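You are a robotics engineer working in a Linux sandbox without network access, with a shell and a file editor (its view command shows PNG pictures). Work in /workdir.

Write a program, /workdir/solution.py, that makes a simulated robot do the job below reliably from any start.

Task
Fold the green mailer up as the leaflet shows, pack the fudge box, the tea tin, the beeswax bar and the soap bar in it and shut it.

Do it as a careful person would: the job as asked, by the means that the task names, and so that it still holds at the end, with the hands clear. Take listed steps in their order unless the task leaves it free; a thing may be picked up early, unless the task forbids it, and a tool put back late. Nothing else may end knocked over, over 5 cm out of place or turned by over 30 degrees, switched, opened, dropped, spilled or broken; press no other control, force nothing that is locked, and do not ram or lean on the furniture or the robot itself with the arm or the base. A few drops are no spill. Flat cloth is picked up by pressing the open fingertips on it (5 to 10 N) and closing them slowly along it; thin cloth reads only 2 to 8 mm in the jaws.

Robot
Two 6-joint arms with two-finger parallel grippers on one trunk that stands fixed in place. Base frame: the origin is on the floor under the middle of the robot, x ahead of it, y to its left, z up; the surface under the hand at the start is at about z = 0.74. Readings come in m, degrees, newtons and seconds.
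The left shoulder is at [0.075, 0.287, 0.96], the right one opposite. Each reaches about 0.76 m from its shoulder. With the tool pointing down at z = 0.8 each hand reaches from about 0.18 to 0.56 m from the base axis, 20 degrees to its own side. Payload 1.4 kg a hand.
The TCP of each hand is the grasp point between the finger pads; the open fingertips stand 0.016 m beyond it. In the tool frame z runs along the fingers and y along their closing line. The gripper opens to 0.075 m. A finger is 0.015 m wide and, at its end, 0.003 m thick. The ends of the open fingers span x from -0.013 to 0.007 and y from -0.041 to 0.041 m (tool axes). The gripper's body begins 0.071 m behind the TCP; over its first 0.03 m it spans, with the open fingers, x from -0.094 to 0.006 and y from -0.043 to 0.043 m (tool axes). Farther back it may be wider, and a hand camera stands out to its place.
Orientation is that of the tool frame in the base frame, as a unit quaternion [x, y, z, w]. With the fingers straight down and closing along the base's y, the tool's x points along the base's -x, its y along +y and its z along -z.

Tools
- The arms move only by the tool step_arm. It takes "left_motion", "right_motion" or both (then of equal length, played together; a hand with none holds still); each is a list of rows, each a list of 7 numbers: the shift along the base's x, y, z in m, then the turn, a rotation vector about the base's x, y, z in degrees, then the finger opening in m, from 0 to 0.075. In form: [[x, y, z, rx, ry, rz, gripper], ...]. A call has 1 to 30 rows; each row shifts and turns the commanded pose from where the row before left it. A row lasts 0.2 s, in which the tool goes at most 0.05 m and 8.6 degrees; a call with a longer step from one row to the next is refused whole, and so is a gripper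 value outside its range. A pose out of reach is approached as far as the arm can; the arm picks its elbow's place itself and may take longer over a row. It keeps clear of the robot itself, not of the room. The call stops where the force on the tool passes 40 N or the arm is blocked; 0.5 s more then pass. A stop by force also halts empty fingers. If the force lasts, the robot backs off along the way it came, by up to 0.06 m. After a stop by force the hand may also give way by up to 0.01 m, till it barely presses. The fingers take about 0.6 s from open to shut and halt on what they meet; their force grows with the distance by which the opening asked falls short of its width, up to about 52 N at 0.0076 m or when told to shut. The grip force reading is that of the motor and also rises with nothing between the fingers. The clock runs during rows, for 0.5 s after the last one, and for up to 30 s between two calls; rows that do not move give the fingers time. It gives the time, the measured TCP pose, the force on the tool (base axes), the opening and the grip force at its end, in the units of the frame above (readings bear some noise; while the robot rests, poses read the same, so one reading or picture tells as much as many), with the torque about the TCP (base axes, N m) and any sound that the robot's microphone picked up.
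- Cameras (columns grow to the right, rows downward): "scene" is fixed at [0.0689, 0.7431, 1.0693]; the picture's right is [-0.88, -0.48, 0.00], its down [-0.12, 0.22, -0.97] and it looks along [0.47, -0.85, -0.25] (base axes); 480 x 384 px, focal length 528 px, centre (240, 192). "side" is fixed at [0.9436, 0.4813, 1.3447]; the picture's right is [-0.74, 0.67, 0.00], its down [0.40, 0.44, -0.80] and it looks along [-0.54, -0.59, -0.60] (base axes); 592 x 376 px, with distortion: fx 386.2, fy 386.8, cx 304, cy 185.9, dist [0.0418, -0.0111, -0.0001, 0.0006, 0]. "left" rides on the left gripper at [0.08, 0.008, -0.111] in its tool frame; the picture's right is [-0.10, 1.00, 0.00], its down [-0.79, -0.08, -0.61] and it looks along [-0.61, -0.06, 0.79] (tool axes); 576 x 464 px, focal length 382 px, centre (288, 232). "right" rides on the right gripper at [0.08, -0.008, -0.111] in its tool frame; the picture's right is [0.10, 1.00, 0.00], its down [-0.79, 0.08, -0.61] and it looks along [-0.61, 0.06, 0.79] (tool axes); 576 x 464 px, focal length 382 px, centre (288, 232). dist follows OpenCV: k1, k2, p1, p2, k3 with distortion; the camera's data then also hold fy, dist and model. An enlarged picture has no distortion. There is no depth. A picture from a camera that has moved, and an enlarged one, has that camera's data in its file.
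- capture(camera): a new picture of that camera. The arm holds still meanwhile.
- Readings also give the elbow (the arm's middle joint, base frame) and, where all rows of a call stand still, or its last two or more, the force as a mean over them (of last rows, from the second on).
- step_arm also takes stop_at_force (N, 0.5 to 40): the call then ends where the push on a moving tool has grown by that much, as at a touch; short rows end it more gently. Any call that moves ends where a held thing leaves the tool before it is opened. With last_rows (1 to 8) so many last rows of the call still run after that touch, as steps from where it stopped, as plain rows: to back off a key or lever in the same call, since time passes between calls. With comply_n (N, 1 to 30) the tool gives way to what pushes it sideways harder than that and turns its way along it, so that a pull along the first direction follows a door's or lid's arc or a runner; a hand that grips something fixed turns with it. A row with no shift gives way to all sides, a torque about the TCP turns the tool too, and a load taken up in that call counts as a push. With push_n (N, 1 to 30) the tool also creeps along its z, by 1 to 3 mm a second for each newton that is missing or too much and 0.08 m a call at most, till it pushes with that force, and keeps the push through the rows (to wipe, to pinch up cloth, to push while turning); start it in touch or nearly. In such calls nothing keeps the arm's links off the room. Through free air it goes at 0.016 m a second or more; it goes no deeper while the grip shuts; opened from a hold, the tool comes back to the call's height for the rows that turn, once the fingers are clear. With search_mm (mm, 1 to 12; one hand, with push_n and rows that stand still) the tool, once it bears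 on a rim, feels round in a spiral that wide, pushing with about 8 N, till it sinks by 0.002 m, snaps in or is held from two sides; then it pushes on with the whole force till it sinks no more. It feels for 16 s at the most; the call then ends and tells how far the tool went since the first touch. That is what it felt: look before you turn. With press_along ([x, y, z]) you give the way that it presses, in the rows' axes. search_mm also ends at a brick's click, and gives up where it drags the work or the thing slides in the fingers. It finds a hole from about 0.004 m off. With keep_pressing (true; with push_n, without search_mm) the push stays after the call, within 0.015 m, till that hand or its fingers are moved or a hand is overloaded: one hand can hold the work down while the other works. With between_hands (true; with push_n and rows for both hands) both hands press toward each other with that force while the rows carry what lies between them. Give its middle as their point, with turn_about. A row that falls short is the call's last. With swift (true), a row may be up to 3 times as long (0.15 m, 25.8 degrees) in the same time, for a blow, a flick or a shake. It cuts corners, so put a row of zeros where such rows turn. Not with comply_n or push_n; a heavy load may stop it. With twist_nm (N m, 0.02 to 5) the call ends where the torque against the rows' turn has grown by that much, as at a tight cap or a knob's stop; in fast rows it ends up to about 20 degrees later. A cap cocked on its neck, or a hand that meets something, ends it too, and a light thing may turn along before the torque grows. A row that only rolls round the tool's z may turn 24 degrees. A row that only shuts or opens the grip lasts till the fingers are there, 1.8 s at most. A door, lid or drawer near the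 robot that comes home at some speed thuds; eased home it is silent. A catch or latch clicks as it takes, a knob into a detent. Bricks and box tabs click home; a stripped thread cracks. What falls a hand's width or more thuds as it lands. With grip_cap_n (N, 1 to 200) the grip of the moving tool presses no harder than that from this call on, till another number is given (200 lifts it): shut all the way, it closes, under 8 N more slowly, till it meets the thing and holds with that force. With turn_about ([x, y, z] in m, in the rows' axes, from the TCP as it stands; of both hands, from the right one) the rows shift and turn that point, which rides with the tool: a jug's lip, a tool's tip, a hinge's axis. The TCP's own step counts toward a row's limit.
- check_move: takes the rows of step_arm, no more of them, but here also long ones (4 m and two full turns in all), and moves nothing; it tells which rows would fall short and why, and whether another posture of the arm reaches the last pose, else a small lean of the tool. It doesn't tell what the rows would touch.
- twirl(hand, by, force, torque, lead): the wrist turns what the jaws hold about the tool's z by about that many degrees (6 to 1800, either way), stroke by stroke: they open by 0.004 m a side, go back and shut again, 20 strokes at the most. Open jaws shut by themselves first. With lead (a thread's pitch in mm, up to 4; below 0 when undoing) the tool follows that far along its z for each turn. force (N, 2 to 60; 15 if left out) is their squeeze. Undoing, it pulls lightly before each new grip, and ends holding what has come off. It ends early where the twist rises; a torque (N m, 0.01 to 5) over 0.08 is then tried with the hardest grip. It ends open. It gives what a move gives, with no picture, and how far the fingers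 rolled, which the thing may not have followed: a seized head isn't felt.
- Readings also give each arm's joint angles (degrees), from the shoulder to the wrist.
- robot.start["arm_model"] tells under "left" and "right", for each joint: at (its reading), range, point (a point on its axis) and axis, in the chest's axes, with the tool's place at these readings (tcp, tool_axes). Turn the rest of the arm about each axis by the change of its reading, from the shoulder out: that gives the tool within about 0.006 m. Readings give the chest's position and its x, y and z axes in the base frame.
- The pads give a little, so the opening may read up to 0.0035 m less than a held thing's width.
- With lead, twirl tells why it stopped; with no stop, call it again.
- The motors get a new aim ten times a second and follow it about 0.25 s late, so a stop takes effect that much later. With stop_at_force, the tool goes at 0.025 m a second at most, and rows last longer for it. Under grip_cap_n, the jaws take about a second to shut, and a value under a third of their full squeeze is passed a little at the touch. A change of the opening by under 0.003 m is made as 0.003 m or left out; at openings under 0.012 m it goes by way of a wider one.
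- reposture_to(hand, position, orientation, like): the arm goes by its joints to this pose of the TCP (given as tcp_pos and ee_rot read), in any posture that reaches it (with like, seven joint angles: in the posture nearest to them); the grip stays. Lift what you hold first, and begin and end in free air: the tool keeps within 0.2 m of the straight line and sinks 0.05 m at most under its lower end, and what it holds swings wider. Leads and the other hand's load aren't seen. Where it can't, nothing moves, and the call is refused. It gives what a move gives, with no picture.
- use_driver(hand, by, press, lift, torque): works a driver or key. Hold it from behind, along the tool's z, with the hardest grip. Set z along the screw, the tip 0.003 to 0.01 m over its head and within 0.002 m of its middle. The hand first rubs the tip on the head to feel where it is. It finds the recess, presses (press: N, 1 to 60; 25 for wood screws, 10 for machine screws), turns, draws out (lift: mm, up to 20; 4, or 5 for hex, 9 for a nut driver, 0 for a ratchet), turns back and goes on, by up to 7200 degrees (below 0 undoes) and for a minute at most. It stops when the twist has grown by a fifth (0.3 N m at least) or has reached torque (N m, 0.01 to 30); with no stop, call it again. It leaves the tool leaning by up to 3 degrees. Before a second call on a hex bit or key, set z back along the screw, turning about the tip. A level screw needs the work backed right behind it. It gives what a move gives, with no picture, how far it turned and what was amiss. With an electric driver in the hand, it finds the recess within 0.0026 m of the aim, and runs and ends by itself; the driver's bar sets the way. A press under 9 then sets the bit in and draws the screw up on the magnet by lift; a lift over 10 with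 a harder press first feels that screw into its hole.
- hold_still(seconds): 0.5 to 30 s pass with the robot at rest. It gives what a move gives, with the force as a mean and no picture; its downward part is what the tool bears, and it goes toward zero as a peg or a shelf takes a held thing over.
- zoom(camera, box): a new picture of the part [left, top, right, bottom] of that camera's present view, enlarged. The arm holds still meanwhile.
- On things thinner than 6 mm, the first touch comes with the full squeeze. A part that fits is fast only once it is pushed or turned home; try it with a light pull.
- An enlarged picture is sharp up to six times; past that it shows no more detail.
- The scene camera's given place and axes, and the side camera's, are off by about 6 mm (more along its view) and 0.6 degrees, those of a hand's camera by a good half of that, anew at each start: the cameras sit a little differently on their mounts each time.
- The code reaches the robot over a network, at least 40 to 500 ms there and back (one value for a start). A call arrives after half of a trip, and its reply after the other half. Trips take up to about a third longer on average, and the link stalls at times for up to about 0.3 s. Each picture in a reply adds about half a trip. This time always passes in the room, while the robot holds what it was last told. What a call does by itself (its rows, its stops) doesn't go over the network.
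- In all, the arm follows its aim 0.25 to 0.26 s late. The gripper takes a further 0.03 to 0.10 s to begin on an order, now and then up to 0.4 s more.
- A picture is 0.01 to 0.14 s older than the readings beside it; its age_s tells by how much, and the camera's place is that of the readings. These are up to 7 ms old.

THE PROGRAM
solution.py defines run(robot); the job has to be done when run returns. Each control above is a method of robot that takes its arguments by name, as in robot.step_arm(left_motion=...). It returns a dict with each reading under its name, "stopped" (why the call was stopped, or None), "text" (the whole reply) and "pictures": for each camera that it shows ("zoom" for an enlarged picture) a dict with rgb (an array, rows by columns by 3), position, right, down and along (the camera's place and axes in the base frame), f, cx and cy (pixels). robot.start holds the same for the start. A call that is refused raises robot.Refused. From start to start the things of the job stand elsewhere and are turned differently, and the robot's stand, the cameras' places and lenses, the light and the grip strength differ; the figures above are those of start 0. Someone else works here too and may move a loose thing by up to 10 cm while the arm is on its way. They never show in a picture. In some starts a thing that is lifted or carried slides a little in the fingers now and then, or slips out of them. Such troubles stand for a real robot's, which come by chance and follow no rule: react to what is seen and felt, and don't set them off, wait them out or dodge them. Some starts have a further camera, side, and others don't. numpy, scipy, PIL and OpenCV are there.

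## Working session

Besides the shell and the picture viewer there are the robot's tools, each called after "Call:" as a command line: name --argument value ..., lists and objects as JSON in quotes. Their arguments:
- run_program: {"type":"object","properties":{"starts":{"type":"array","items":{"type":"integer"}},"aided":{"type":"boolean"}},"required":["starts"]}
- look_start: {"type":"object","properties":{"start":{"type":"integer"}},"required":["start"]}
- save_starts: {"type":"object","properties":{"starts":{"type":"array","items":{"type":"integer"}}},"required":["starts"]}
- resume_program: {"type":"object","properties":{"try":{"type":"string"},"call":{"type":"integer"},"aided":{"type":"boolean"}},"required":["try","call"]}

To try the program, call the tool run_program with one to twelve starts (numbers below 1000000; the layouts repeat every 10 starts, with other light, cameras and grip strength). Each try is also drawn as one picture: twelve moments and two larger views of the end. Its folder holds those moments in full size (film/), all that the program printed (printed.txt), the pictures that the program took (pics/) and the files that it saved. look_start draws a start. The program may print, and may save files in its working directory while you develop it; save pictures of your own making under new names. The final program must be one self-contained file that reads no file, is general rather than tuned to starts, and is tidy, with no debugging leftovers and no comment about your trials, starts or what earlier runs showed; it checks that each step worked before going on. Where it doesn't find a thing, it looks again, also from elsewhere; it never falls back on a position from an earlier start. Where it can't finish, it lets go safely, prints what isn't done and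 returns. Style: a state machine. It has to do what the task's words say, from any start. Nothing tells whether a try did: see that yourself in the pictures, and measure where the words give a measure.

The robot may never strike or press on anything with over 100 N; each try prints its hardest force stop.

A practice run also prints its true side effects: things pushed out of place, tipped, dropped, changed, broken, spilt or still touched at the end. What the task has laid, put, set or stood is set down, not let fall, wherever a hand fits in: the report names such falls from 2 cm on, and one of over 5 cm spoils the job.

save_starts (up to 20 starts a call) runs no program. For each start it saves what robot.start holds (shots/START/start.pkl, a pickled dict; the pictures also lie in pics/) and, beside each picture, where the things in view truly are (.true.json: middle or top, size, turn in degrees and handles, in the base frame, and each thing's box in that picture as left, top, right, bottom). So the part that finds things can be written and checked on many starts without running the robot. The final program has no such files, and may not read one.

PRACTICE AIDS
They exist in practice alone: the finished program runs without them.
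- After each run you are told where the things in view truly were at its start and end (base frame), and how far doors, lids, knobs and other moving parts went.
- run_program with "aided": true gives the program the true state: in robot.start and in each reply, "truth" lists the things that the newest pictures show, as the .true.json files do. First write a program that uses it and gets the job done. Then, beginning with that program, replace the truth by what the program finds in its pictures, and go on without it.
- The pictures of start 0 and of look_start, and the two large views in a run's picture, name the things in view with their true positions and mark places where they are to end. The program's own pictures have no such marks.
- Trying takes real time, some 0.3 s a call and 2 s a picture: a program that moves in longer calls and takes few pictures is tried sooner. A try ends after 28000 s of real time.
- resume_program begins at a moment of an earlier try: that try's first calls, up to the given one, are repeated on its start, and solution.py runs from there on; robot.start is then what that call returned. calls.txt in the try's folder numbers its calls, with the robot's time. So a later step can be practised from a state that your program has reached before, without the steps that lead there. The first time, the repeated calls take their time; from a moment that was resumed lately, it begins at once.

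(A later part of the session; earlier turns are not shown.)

```bash
cd /workdir; wc dev/*.py; cat dev/h_fold.py
```

```text
   101    312   2713 dev/a_math.py
   194   1291  10380 dev/b_arm.py
   168   1095   8682 dev/c_mailer.py
   259   1643  13412 dev/d_vision.py
   210   1237  11197 dev/e_rig.py
   118    694   6077 dev/f_calib.py
    97    666   5699 dev/g_place.py
   480   3498  28396 dev/h_fold.py
   144   1091   8265 dev/i_goods.py
   142   1061   8422 dev/j_lid.py
   257   1554  13534 dev/k_pack.py
   233    757   8940 dev/l_job.py
     3      8    161 dev/lib.py
   136   1199  10105 dev/z_dev.py
    84    323   6553 dev/zz_check.py
    32    167   2099 dev/zz_dry.py
    12     44    982 dev/zz_off.py
    52    199   3239 dev/zz_reach.py
     4     17    230 dev/zzz_wrap.py
  2726  16856 149086 total


# ---------------------------------------------------------------- folding
# Poses are given in mm and degrees for the right hand, and are mirrored for the left one.

WORKPLACE = Frame((0.379, 0, TABLE), turn(Z, -90))
NEAR_PLACE = WORKPLACE.shifted(-0.019 * X)    # for the back ears, which are the hardest to reach
LID_PLACE = WORKPLACE.shifted(-0.007 * X)
LOOKOUTS = [(0.33, 0.27, 70), (0.36, 0.3, 55), (0.31, 0.24, 45)]    # x, y and heading


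def posed(mailer, arm, x, y, z, heading, lean, bank):
    """A fingertip frame in the mailer's frame; heading 0 is toward the lid."""
    s = -arm.side
    return mailer.frame @ Frame(vec(s * x, y, z) * MM, aim(90 + s * heading, lean, s * bank))


def by_finger(frame, side, gap):
    """The frame that puts the finger on tool side `side` where `frame` is."""
    return frame @ Frame((0, -side * gap / 2, 0))


def pinching(mailer, arm, angle, along, out, lean, grip, moment=0.0, down=0.0):
    """A pinch on the front wall, which stands at `angle`; it turns the wall with `moment` and presses its crease down."""
    flap = mailer.flap("front", angle)
    frame = flap @ Frame((-arm.side * along * MM, out * MM, 0), turn(X, -90) @ aim(90 - 90 * arm.side, lean))
    axis = np.cross(*flap.axes.T[1:])
    lever = flap.origin - frame.origin
    return Stop(frame, grip, -down * Z, moment * axis + np.cross(lever - axis * (lever @ axis), -down * Z))


def loaded(frame, grip, force, moments):
    """A stop that exerts `force`, and the least torque with which each of the flaps' creases gets its moment."""
    axes = np.array([np.cross(*flap.axes.T[1:]) for flap, _ in moments])
    missing = [moment - axis @ np.cross(frame.origin - flap.origin, force) for axis, (flap, moment) in zip(axes, moments)]
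    return Stop(frame, grip, force, np.linalg.lstsq(axes, missing, rcond=None)[0])


# How an ear is pinched to overfold its wall: the place on it, the tool's slant, the ear's angle by the wall's.
EAR_GRIPS = {"front": ((37, 25), 39, ([52, 75, 95, 120, 145, 162], [30, 10, -2, -13, -26, -42])),
             "back": ((38, 41), 31, ([25, 50, 70, 92, 120, 152], [66, 60, 30, -8, -14, -17]))}


# The hand's heading, lean and bank while it pushes an ear, by the ear's angle.
EAR_PUSHES = {"front": ([-8, 70, 145], [(-72, 0, 30), (-69, -21, 23), (-63, -32, 20)]),
              "back": ([25, 85, 145], [(-4, -12, 52), (-11, 22, 54), (-10, 41, 35)])}


# The way of the finger that rolls an inner wall: the roll, its reach along the wall, the hand's bank and its offset.
# Toward the end it slides down the wall, which makes the narrow top strip turn with it.
ROLL = [(85, 36, 30, 2), (100, 31, 22, 2), (112, 29, 16, 2), (125, 34, 12, 1), (138, 42, 8, 1), (152, 51, 5, 0), (162, 56, 3, 0)]
ROLL_AGAIN = [(105, 18, 25, 2), (122, 24, 14, 1), (138, 32, 8, 1), (152, 44, 5, 0), (162, 56, 3, 0)]


def ear_pinch(mailer, arm, wall, grip, moment=0.0, down=0.0, bend=None):
    (up, out), slant, bends = EAR_GRIPS[wall]
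    name, side = f"{arm.name} {wall} ear", mailer.flap(wall)
    angle = np.degrees(np.arctan2(side.axes[2, 1], side.axes[2, 2]))
    bend = np.interp(angle, *bends) if bend is None else bend
    ear = mailer.flap(name, bend)
    frame = ear @ Frame((up * MM, out * MM, 0), turn(X, -90) @ turn(Y, slant) @ aim(0))
    inward = -unit(mailer.flap(wall, 0).axes[:, 1] * (X + Y))
    push = min(down * np.interp(angle, [110, 135], [0.2, 0]), moment / (up * MM)) * inward - down * Z
    stop = loaded(frame, grip, push, [(side, moment), (ear, np.sign(bend) * resistance("ear", abs(bend)) * (down > 0))])
    stop.mailer = mailer.bent({name: bend})
    return stop


class Folder:
    """The hands' work on the mailer, and what is known of its state."""

    def __init__(self, rig):
        self.rig, self.mailer, self.vain_looks, self.locked = rig, None, 0, set()

    def observe(self, doubts=(), cameras=SIDE, rocking=False):
        """Bring the mailer's state up to date from new pictures; where they do not fit, search for it round about."""
        rig, doubts = self.rig, [name for name in doubts if name not in self.locked]
        views = [rig.look(rig.arms[name]) if name in SIDE else rig.watch(name, self.mailer.corners()) for name in cameras]
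        frames = [view.frame for view in views]
        found = refit(views, self.mailer, doubts, rocking)
        if found.share < 0.42:
            for view, frame in zip(views, frames):
                view.frame = frame
            elsewhere = search_mailer(views + [rig.watch(name) for name in rig.fixed], self.mailer)
            found = best_of(found, refit(views, elsewhere, doubts, rocking))
        self.confirm_sight(found.share > 0.2)
        self.mailer = found.mailer
        return views

    def lookout(self, arm):
        """Where a hand stands back to look; a little elsewhere after each look in vain."""
        x, y, heading = LOOKOUTS[self.vain_looks % len(LOOKOUTS)]
        return Stop(Frame((x, arm.side * y, HIGH), aim(-arm.side * heading, 14)), OPEN)

    def stand_back(self):
        self.rig.travel({arm: self.lookout(arm) for arm in self.rig.arms.values()}, rest=3)

    def confirm_sight(self, seen):
        self.vain_looks = 0 if seen else self.vain_looks + 1
        if not seen:
            raise Trouble("the mailer is not to be made out")

    def survey(self, doubts=(), cameras=SIDE, rocking=False):
        self.stand_back()
        return self.observe(doubts, cameras, rocking)

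    def hold(self, arm, x, y, heading, lean, bank, force=20, over=0.07):
        """Press the mailer on the table with the shut fingertips."""
        frame = posed(self.mailer.rocked(0), arm, x, y, 3, heading, lean, bank) @ Frame((-0.006 * np.sign(lean), 0, 0))
        spot = Stop(frame, SHUT)
        self.rig.travel({arm: raised(spot, over)})
        self.rig.move({arm: raised(spot, 0.01)}, 0.15)
        self.rig.settle(arm, within=0.003)
        self.rig.move({arm: Stop(frame, SHUT, -2 * Z)}, 0.03)
        self.rig.move({arm: Stop(frame, SHUT, -force * Z)}, 0.08)

    def let_go(self, arm, height=0.07):
        spot = Stop(arm.goal)
        self.rig.move({arm: [spot, raised(spot, 0.01), raised(spot, height)]}, 0.15, rest=0)

    def lift_front(self, under):
        """Swing the floor up by the front edge, which then stays in the air.

        With `under` the finger tries to get below the edge, as it can where that is raised or juts over the table.
        """
        rig, arm, mailer, start = self.rig, self.rig.right, self.mailer.rocked(0), max(self.mailer.tilt, 0)
        hinge, along, bias = mailer.frame @ vec(0.062, BACK_Y, 0), mailer.frame.axes[:, 0], np.zeros(3)

        def edge(angle, off=0.0, inward=0.0, lift=0.0, down=0.0):
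            flap = mailer.rocked(angle).bent({"front": max(0.4 * min(angle, 15), mailer.angles["front"])}).flap("front")
            point = flap @ vec(0.062, WALL + off, -CARD / 2)
            radial = unit(point - hinge)
            axes = mailer.flap("front", 0).axes @ turn(X, -14 if under else min(1.2 * angle, 14) - 3.5) @ aim(180)
            force = -inward * (radial + 0.3 * along) + lift * np.cross(radial, along) - down * Z
            return Stop(by_finger(Frame(point + bias + 0.007 * under * axes[:, 2], axes), -1, OPEN), OPEN, force)

        rig.move({arm: [raised(edge(start, 0.008), height) for height in (0.05, 0.014)]}, 0.15, rest=3)
        rig.settle(arm, within=0.002)
        if under:
            rig.move({arm: edge(start, 0.008)}, 0.04, rest=2)
            under = arm.tip.origin[2] < arm.goal.origin[2] + 0.003
        if under:
            rig.move({arm: [edge(start), edge(start, 0, 5)]}, 0.06)
        else:
            start = 0
            rig.move({arm: edge(0, 0.006, down=2)}, 0.03)
            bias = (arm.tip.origin - arm.goal.origin) * Z
            rig.move({arm: [edge(0, -0.002, down=1.5), edge(0, 0, 5, down=2), edge(0, 0, 5, down=15), edge(0, 0, 8, down=15)]}, 0.06)
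        inward = 6 if under else 8
        rig.move({arm: [edge(angle, 0, inward, 2.4 * min(1, angle / 14)) for angle in np.linspace(start, 41, 9)]}, 0.1)
        rig.move({arm: [edge(34, 0, inward, 1.2), edge(28, 0, inward, 1.2), edge(22, 0, 5), edge(21), edge(21, 0.012)]}, 0.08)
        self.mailer = mailer.rocked(12).bent({"back": 12})

    def edge_height(self):
        return (self.mailer.flap("front") @ vec(0, WALL, 0))[2] - TABLE

    def beside_front(self, height):
        """The open hand, slanted for pinching the front wall, with its lower finger just beyond the edge."""
        mailer = self.mailer.rocked(0)
        axes = pinching(mailer, self.rig.right, 70, 65, 0, 33, OPEN).frame.axes
        return Stop(by_finger(Frame(mailer.frame @ vec(0.065, FRONT_Y - WALL - 0.011, height), axes), 1, OPEN), OPEN)

    def start_front(self):
        """Hold the back wall down, get the front edge off the table and fold the front wall as far as one hand can."""
        rig, place = self.rig, self.mailer.rocked(0).frame
        self.hold(rig.left, 50, 109, 90, 35, 0)
        for under in (True, True, False, True, None):
            rig.move({rig.right: self.beside_front(0.07)}, 0.2, rest=3)
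            self.observe((), ("right", "scene"), rocking=True)
            if np.linalg.norm(self.mailer.rocked(0).frame.origin - place.origin) > 0.03:
                raise Trouble("the blank has moved")
            if self.edge_height() > 0.025:
                return self.fold_front()
            if under is not None:
                self.lift_front(under)
        raise Trouble("the front edge does not come up")

    def fold_front(self, lift=67, most=130):
        """Pinch the front wall, crease the back wall by swinging the floor up, then overfold the front wall."""
        rig, arm = self.rig, self.rig.right
        mailer, first = self.mailer.rocked(0), np.interp(self.edge_height(), [0.025, 0.04], [39, 30])

        def pinch(angle, out, grip, moment=0.0, down=0.0):
            return pinching(mailer, arm, angle, 65, out, 33, grip, moment, down)

        def lifted(tilt, angle=42, most=0):
            state, moment = mailer.rocked(tilt), resistance("front", angle, 62)
            force = state.frame.axes @ vec(0, 3 * (not most), (resistance("back", tilt, most) - moment) / (2 * BACK_Y))
            return loaded(pinching(state, arm, angle, 65, held, 33, SHUT).frame, SHUT, force, [(state.flap("front"), moment)])

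        rig.move({arm: [self.beside_front(0.04), self.beside_front(0.012)]}, 0.1)
        rig.settle(arm, within=0.002)
        rig.move({arm: [pinch(62, first, 0.06), pinch(62, first, 0.025)]}, 0.08)
        for out in np.arange(first, 15, -6):    # till the floor is felt on the table, which tells where the wall is held
            rig.move({arm: pinch(62, out, SHUT, 0.35, 5)}, 0.06, rest=3)
            if arm.push[2] < -9:
                break
        rig.check_pinch(arm)
        held = np.clip((mailer.flap("front", 62).inverse() @ arm.tip.origin)[1] / MM, 16, 45)
        rig.move({arm: [lifted(20, 55), lifted(35, 48), lifted(50), lifted(lift)]}, 0.1, rest=2)
        rig.move({arm: [lifted(48, most=lift), lifted(springback(lift), most=lift)]}, 0.1)
        self.let_go(rig.left)
        rig.move({rig.left: self.lookout(rig.left)}, 0.25)
        rig.move({arm: lifted(10, 53, lift)}, 0.1, rest=0)
        rig.move({arm: [lifted(4, 58, lift), pinch(62, held, SHUT, 0.35, 5)]}, 0.04)
        rig.move({arm: [pinch(angle, held, SHUT, min(0.8, angle / 120), min(16, angle / 6)) for angle in np.linspace(70, most, 6)]}, 0.1, rest=2)
        rest = most - 46
        rig.move({arm: [pinch(rest + 25, held, SHUT, 0.45, 12), pinch(rest + 10, held, SHUT, 0.2, 7), pinch(rest, held, SHUT, 0, 2)]}, 0.1)
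        rig.move({arm: pinch(rest, held, 0.04)}, 0.1, rest=3)
        rig.move({arm: [pinch(rest, 90, 0.04), raised(pinch(rest, 90, 0.04), 0.06)]}, 0.15, rest=0)
        self.mailer = mailer.bent({"front": rest, "back": springback(lift) - 7})

    def take_front_ears(self):
        rig, mailer, spots = self.rig, self.mailer, {}
        for arm in rig.arms.values():
            frame, ear = ear_pinch(mailer, arm, "front", OPEN).frame, mailer.flap(arm.name + " front ear")
            spots[arm] = Stop(frame.shifted(ear.axes[:, 2] * (ear.axes[:, 2] @ (ear.origin - frame.origin))), 0.05)
        rig.pinch(spots)
        rig.move({arm: ear_pinch(mailer, arm, "front", SHUT) for arm in spots}, 0.05)

    def take_back_ears(self):
        """Squeeze the two ears by their edges so that they bend up, then pinch them."""
        rig, mailer, arms = self.rig, self.mailer, self.rig.arms.values()
        bias = {arm: np.zeros(3) for arm in arms}

        def scoop(arm, bend, off=0.0, force=0.0, gap=0.06, down=0.0):
            name, pinch = arm.name + " back ear", ear_pinch(mailer, arm, "back", gap)
            inward, axes = pinch.mailer.flap(name).axes[:, 2], pinch.frame.axes
            low, edge = (mailer.flap(name, angle) @ vec(0.04, 0.061 + off, -CARD / 2) for angle in (0, bend))
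            depth = min((low[2] - TABLE - 0.002) / -axes[2, 2], 0.02)
            stop = Stop(Frame(edge + gap / 2 * inward + depth * axes[:, 2] + bias[arm], axes), gap,
                        -force * mailer.flap(name, 0).axes[:, 1] - down * Z)
            stop.mailer = mailer.bent({name: bend})
            return stop

        rig.travel({arm: Stop(scoop(arm, 0, 0.02).frame.shifted(vec(-0.04, 0, 0.05)), 0.06) for arm in arms})
        rig.move({arm: raised(scoop(arm, 0, 0.012), 0.012) for arm in arms}, 0.1, rest=2)
        rig.settle(*arms, within=0.002)
        rig.move({arm: [scoop(arm, 0, 0.01), scoop(arm, 0, 0.01, down=3)] for arm in arms}, 0.04, rest=2)
        bias = {arm: (arm.tip.origin - arm.goal.origin) * Z for arm in arms}
        rig.move({arm: [scoop(arm, 0, 0.01, down=1), scoop(arm, 0, 0, 1, down=1), scoop(arm, 0, 0, 3, down=1)] for arm in arms}, 0.05)
        rig.move({arm: [scoop(arm, bend, 0, 3) for bend in (10, 20, 30)] for arm in arms}, 0.08)
        rig.move({arm: [scoop(arm, bend, 0, 2.5) for bend in (38, 46, 54)] for arm in arms}, 0.06)
        rig.move({arm: scoop(arm, 62, 0, 2, 0.014) for arm in arms}, 0.03)
        rig.move({arm: ear_pinch(mailer, arm, "back", 0.014, down=1) for arm in arms}, 0.04, rest=2)
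        rig.move({arm: ear_pinch(mailer, arm, "back", SHUT) for arm in arms}, 0.05, rest=3)
        rig.check_pinch(*arms)

    def overfold(self, wall, start, most=156):
        """With both ears pinched: fold a wall nearly flat, so that it springs back to upright."""
        rig, mailer, arms = self.rig, self.mailer.rocked(0), self.rig.arms.values()
        before, rest = mailer.angles[wall] / 0.565 + 8, 88 if wall == "front" else 94
        downs = [2, 5, 10, 14, 15] if wall == "front" else [1, 2, 3, 8, 14]

        def pinch(arm, angle, before, rock=0, firm=1.0):
            down = 0 if rock else np.interp(angle, [23, 60, 90, 120, 162], downs) * firm
            stop = ear_pinch(mailer.rocked(rock).bent({wall: angle}), arm, wall, SHUT, resistance(wall, angle, before) / 2, down)
            if wall == "back" and before < 150:
                stop.frame = stop.frame.shifted(np.interp(angle, [60, 80, 105, 125], [0, 0.012, 0.012, 0]) * Z)
            return stop

        for way in (*start, [(0, 105), (0, 120)], [(0, 135), (0, 145)], [(0, most)]):
            rig.move({arm: [pinch(arm, angle, before, rock) for rock, angle in way] for arm in arms}, 0.1, rest=2)
            mailer = Mailer(NEAR_PLACE, mailer.angles) if wall == "back" else mailer
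        rig.move({arm: [pinch(arm, angle, 164) for angle in (148, 135, 120, 105)] + [pinch(arm, rest, 164, firm=0.3)] for arm in arms}, 0.1, rest=2)
        mailer = Mailer(WORKPLACE if wall == "back" else NEAR_PLACE, mailer.angles)
        rig.move({arm: pinch(arm, rest, 164, firm=0.05) for arm in arms}, 0.05, rest=2)
        self.mailer = mailer.bent({wall: 88})
        if wall == "back":
            rig.move({arm: [ear_pinch(mailer.bent({wall: 78}), arm, wall, SHUT, bend=bend) for bend in (10, 35, 60, 30)] for arm in arms}, 0.12)
            self.mailer = mailer.bent({wall: 84, "left back ear": 28, "right back ear": 28})
        self.drop_ears()

    def drop_ears(self):
        spots = {arm: Stop(arm.goal, 0.03) for arm in self.rig.arms.values()}
        self.rig.move(spots, 0.05, rest=3)
        self.rig.move({arm: [withdrawn(spot, 0.045), raised(withdrawn(spot, 0.05), 0.04)] for arm, spot in spots.items()}, 0.1, rest=0)

    def raise_front(self):
        self.take_front_ears()
        landing = [[(self.mailer.tilt / 2, 72), (3, 75)], [(0.1, 77)]] if self.mailer.tilt > 4 else []
        self.overfold("front", landing + [[(0, 78), (0, 84), (0, 92)]])

    def raise_back(self):
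        self.take_back_ears()
        self.overfold("back", [[(0, 35), (0, 50)], [(0, 60), (0, 70)], [(0, 81), (0, 92)]])

    def fold_ear(self, arm, wall, most=145):
        """Push an ear round with the shut fingertips, so far that it stays turned in."""
        rig, mailer, name = self.rig, self.mailer.rocked(0), f"{arm.name} {wall} ear"
        angles, attitudes = EAR_PUSHES[wall]

        def push(angle, off=0.0, before=0):
            flap, attitude = mailer.flap(name, angle), [np.interp(angle, angles, v) for v in zip(*attitudes)]
            frame = Frame(flap @ vec(0.026, 0.047, -0.006 - off), posed(mailer, arm, 0, 0, 0, *attitude).axes)
            stop = Stop(frame, SHUT, (off == 0) * 0.4 * resistance("ear", angle, before) / 0.047 * flap.axes[:, 2])
            stop.mailer = mailer.bent({name: angle})
            return stop

        now, rest = mailer.angles[name], springback(most)
        rig.travel({arm: raised(withdrawn(push(now, 0.015), 0.06), 0.03)})
        rig.move({arm: withdrawn(push(now, 0.012), 0.04)}, 0.15, rest=2)
        rig.settle(arm, within=0.003)
        rig.move({arm: push(now, 0.008)}, 0.08)
        for part in np.linspace(now, most, 9).reshape(3, 3):
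            rig.move({arm: [push(angle, before=now / 0.565 + 8) for angle in part]}, 0.1)
        rig.move({arm: [push(angle, before=most) for angle in np.linspace(most, rest, 5)] + [push(rest - 5, 0.01)]}, 0.1)
        rig.move({arm: raised(withdrawn(push(rest - 5, 0.012), 0.06), 0.05)}, 0.15, rest=0)
        self.mailer = mailer.bent({name: rest})

    def fold_ears(self, arm, walls):
        other = self.rig.other(arm)
        self.hold(other, 38, 8, 90, 25, -10, 18, 0.1)
        for wall in walls:
            self.fold_ear(arm, wall)
        self.rig.travel({arm: self.lookout(arm)})
        self.let_go(other, 0.1)

    def curled(self, arm, outer, roll):
        """The mailer with an outer wall at an angle, and its inner wall rolled over it by another."""
        top = np.interp(roll, [0, 20, 110, 180], [0, 10, 100, 90])
        return self.mailer.rocked(0).bent({arm.name + " outer": outer, arm.name + " top": top, arm.name + " inner": roll - top})

    def rolling(self, arm, outer, roll, reach=45, bank=45.0, off=0.0, force=0.0, drag=0.0, tilt=0.0, along=-8, clear=5):
        """One fingertip `reach` along a side flap's inner wall, on its outer face; the other stays `clear` of the outer wall."""
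        mailer = self.curled(arm, outer, roll).rocked(tilt)
        flap, axes = mailer.flap(arm.name + " inner"), mailer.flap(arm.name + " outer", 0).axes @ turn(X, -bank)
        tip, push = flap @ vec(along * MM, reach * MM, -CARD / 2 - off * MM), flap.axes @ vec(0, drag, force)
        gap = max(SIDE_X + CARD / 2 + clear * MM - abs((mailer.frame.inverse() @ tip)[0]), 0) / np.cos(np.radians(bank))
        frame = Frame(tip + gap / 2 * axes[:, 1], axes @ aim(0, 24))
        stop = Stop(frame, gap, push, np.cross(tip - frame.origin, push))
        stop.mailer = mailer
        return stop

    def front_pinch(self, arm, grip, angle=85, tilt=0.0, down=0.0):
        stop = pinching(self.mailer.rocked(tilt), arm, angle, 55, 38, 25, grip, 0.012 * down * (angle > 88), down)
        stop.mailer = self.mailer.rocked(tilt).bent({"front": angle})
        return stop

    def raise_side(self, arm, tilt=25):
        """Tilt the mailer by its front wall with the other hand, put a finger under the side flap and swing that up."""
        rig, other = self.rig, self.rig.other(arm)

        def under(reach, off, outer=0, tilt=tilt, along=-25):
            return self.rolling(arm, outer, outer, reach, off=off, tilt=tilt, along=along)

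        def held(angle=85, tilt=0.0, down=0.0):
            return self.front_pinch(other, SHUT, angle, tilt, down)

        rig.travel({arm: raised(under(95, 0), 0.06)})
        rig.pinch({other: self.front_pinch(other, 0.04, self.mailer.angles["front"])})
        rig.move({arm: under(90, 8)}, 0.15, rest=2)
        rig.settle(arm, within=0.003)
        rig.move({other: [held(86, tilt / 2), held(87, tilt)]}, 0.08, rest=2)
        rig.move({arm: [under(75, 28), under(40, 28)]}, 0.08)
        rig.move({other: [held(86, tilt / 2), held(), held(down=10)],
                  arm: [under(39, 22, 6, tilt / 2, -20), under(37, 15, 12, 0, -15), under(37, 12, 14, 0, -15)]}, 0.06, rest=2)
        rig.move({arm: [self.rolling(arm, outer, 16, 35, off=4, force=1.2) for outer in (30, 45)]}, 0.08)
        rig.move({other: [held(88, down=11), held(91, down=12)],
                  arm: [self.rolling(arm, outer, 16, 38, off=4, force=1.2) for outer in (60, 75)]}, 0.08)
        rig.move({arm: self.rolling(arm, 87, 18, 38, off=3, force=1.2)}, 0.08)
        self.mailer = self.mailer.bent({"front": 89})

    def lower_side(self, arm):
        """Let a side flap sink back; it stays off the table."""
        rig = self.rig
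        rig.move({arm: [self.rolling(arm, 65, 10, 44, off=4), self.rolling(arm, 45, 5, 44, off=6), self.rolling(arm, 30, 0, 50, off=12),
                        self.rolling(arm, 30, 0, 85, off=15)]}, 0.1, rest=0)
        self.mailer = self.curled(arm, 38, 5)

    def back_pinch(self, arm, grip, wall=92, ear=90, down=0.0, clear=False):
        mailer = self.mailer.rocked(0).bent({"back": wall, arm.name + " back ear": ear})
        frame = mailer.flap(arm.name + " back ear") @ Frame((0.039, 0.046, 0), turn(X, -90) @ turn(Y, 52) @ aim(0))
        stop = loaded(frame, grip, -down * Z, [(mailer.flap("back"), 0.03)]) if clear else Stop(frame, grip, -down * Z)
        stop.mailer = mailer
        return stop

    def hold_back_wall(self, arm):
        """Pull the back wall upright by an ear, and press that ear on the floor."""
        rig, wall, ear = self.rig, self.mailer.angles["back"], self.mailer.angles[arm.name + " back ear"]
        rig.pinch({arm: self.back_pinch(arm, 0.04, wall, ear)}, rise=0.02)
        rig.move({arm: [self.back_pinch(arm, SHUT, (wall + 90) / 2, (ear + 90) / 2, 1), self.back_pinch(arm, SHUT, down=2),
                        self.back_pinch(arm, SHUT, down=12)]}, 0.08, rest=2)
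        self.mailer = self.mailer.bent({"back": 88, arm.name + " back ear": 90})

    def begin_roll(self, arm):
        """Swing a raised side flap up against the ears; returns the rest of the way for rolling it."""
        rig, (outer, top, inner) = self.rig, (self.mailer.angles[f"{arm.name} {part}"] for part in ("outer", "top", "inner"))
        if top + inner < 85:
            roll = max(top + inner - 8, 0)
            rig.travel({arm: raised(self.rolling(arm, outer - 3, roll, 85, off=15), 0.03)})
            rig.move({arm: [self.rolling(arm, outer - 3, roll, reach, off=14) for reach in (80, 38)]}, 0.1, rest=2)
            rig.move({arm: [self.rolling(arm, max(angle, outer), roll + more * (1 - roll / 100), 38, 45, 3, force)
                            for angle, more, force in ((50, 10, 0.7), (70, 16, 1), (88, 22, 1.2), (90, 42, 1.4), (90, 60, 1.7))]}, 0.08)
            return [pose for pose in ROLL if pose[0] > 65 + 0.4 * roll]
        spot = self.cupping(arm, outer, 55, OPEN, 6) if outer < 75 else Stop(self.rolling(arm, 90, 176, 46, 0).frame, 0.035)
        rig.travel({arm: raised(withdrawn(spot, 0.07), 0.02)})
        rig.move({arm: withdrawn(spot, 0.06)}, 0.1, rest=2)
        rig.settle(arm, within=0.003)
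        rig.move({arm: spot}, 0.08)
        if outer >= 75:
            return []
        rig.move({arm: [self.cupping(arm, (outer + 88) / 2, 48, OPEN, 0, 3), self.cupping(arm, 88, 35, 0.07, 0, 6)]}, 0.08)
        return ROLL_AGAIN

    def cupping(self, arm, outer, bank, gap, off, force=0.0):
        """One fingertip on a side flap's outer wall, the other above its curled inner wall."""
        flap, lying = (self.mailer.rocked(0).flap(arm.name + " outer", angle) for angle in (outer, 0))
        axes, tip = lying.axes @ turn(X, -bank), flap @ vec(-0.008, 0.038, -CARD / 2 - (2 + off) * MM)
        frame, push = Frame(tip - gap / 2 * axes[:, 1], axes @ aim(0, 24)), force * flap.axes[:, 2]
        return Stop(frame, gap, push, np.cross(tip - frame.origin, push))

    def end_roll(self, arm, way):
        """Roll the inner wall down, squeeze the double wall at its foot, and stroke the tabs home; tells whether both clicked."""
        rig = self.rig
        if way:
            rig.move({arm: [self.rolling(arm, 90, *pose, 0.9 * pose[0] / pose[1], 2.5 * (pose[0] > 120)) for pose in way]}, 0.08)
            if np.linalg.norm(arm.tip.origin - arm.goal.origin) > 0.025:
                raise Trouble("the inner wall has not rolled in")
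        clicks = rig.clicks
        for reach, grip, push in ((53, 10, 18), (46, 14, 26), (46, 18, 30)):
            foot = self.rolling(arm, 90, 176, reach, 0).frame
            rig.move({arm: Stop(foot, SHUT)}, rest=4, grip_cap_n=200)
            rig.move({arm: Stop(foot, SHUT)}, rest=2, grip_cap_n=grip)
            rig.move({arm: [Stop(foot.shifted(-0.002 * Z), SHUT, -push * Z)] * 3 + [Stop(foot, SHUT)]})
            if rig.clicks < clicks + 2:
                rig.move({arm: Stop(foot, SHUT)}, rest=3, grip_cap_n=200)
            rig.move({arm: Stop(foot, 0.03)}, rest=2, grip_cap_n=200)
            if rig.clicks >= clicks + 2:
                break
            rig.move({arm: Stop(self.rolling(arm, 90, 176, 46, 0).frame, 0.03)}, rest=2)
        rig.move({arm: withdrawn(Stop(foot, 0.03), 0.075)}, 0.12, rest=0)
        self.mailer = self.curled(arm, 90, 180).bent({f"{arm.name} {wall} ear": 90 for wall in ("front", "back")})
        return rig.clicks >= clicks + 2

    def release(self, arm):
        """Unload a pinch, open it and draw the hand out."""
        spot = arm.goal
        self.rig.move({arm: Stop(spot, SHUT)}, rest=2)
        self.rig.move({arm: Stop(spot, 0.03)}, rest=3)
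        self.rig.move({arm: raised(withdrawn(Stop(spot, 0.03), 0.045), 0.025)}, 0.15, rest=0)

    def square_up(self, place):
        """Slide the mailer to a place by its front wall."""
        arm = self.rig.left if self.mailer.frame.origin[1] + 0.002 * wrap(self.mailer.frame.yaw + 90) > 0 else self.rig.right
        angle = self.mailer.angles["front"]
        self.rig.pinch({arm: self.front_pinch(arm, 0.04, angle)})
        self.mailer = Mailer(place, self.mailer.angles)
        self.rig.move({arm: self.front_pinch(arm, SHUT, angle)}, 0.05, rest=2)
        self.release(arm)

    def roll_side(self, arm):
        """Raise a side's outer wall, roll its inner wall in and lock it.

        Till the first side is locked the back wall leans in, and the other hand has to hold it upright.
        """
        rig, other, angles = self.rig, self.rig.other(arm), self.mailer.angles
        first, lying = not self.locked, angles[arm.name + " outer"] < 25
        if lying:
            self.raise_side(arm)
        if lying and first:
            self.lower_side(arm)
            return self.release(other)
        if first:
            self.hold_back_wall(other)
            way = self.begin_roll(arm)
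            rig.move({other: self.back_pinch(other, SHUT, 88, down=5, clear=True)}, 0.08)
        elif lying:
            way = ROLL
            rig.move({arm: [self.rolling(arm, 90, roll, 38, 45, 3, force) for roll, force in ((42, 1.4), (60, 1.7))],
                      other: [self.front_pinch(other, SHUT, 89, down=10)] * 2}, 0.08)
        else:
            rig.pinch({other: self.front_pinch(other, 0.04, angles["front"])})
            rig.move({other: self.front_pinch(other, SHUT, 89, down=10)}, 0.08)
            way = self.begin_roll(arm)
        if self.end_roll(arm, way):
            self.locked.add(arm.name + " outer")
        if first:
            rig.move({other: self.back_pinch(other, SHUT, 88, 78, down=6)}, 0.08)
        self.release(other)
```

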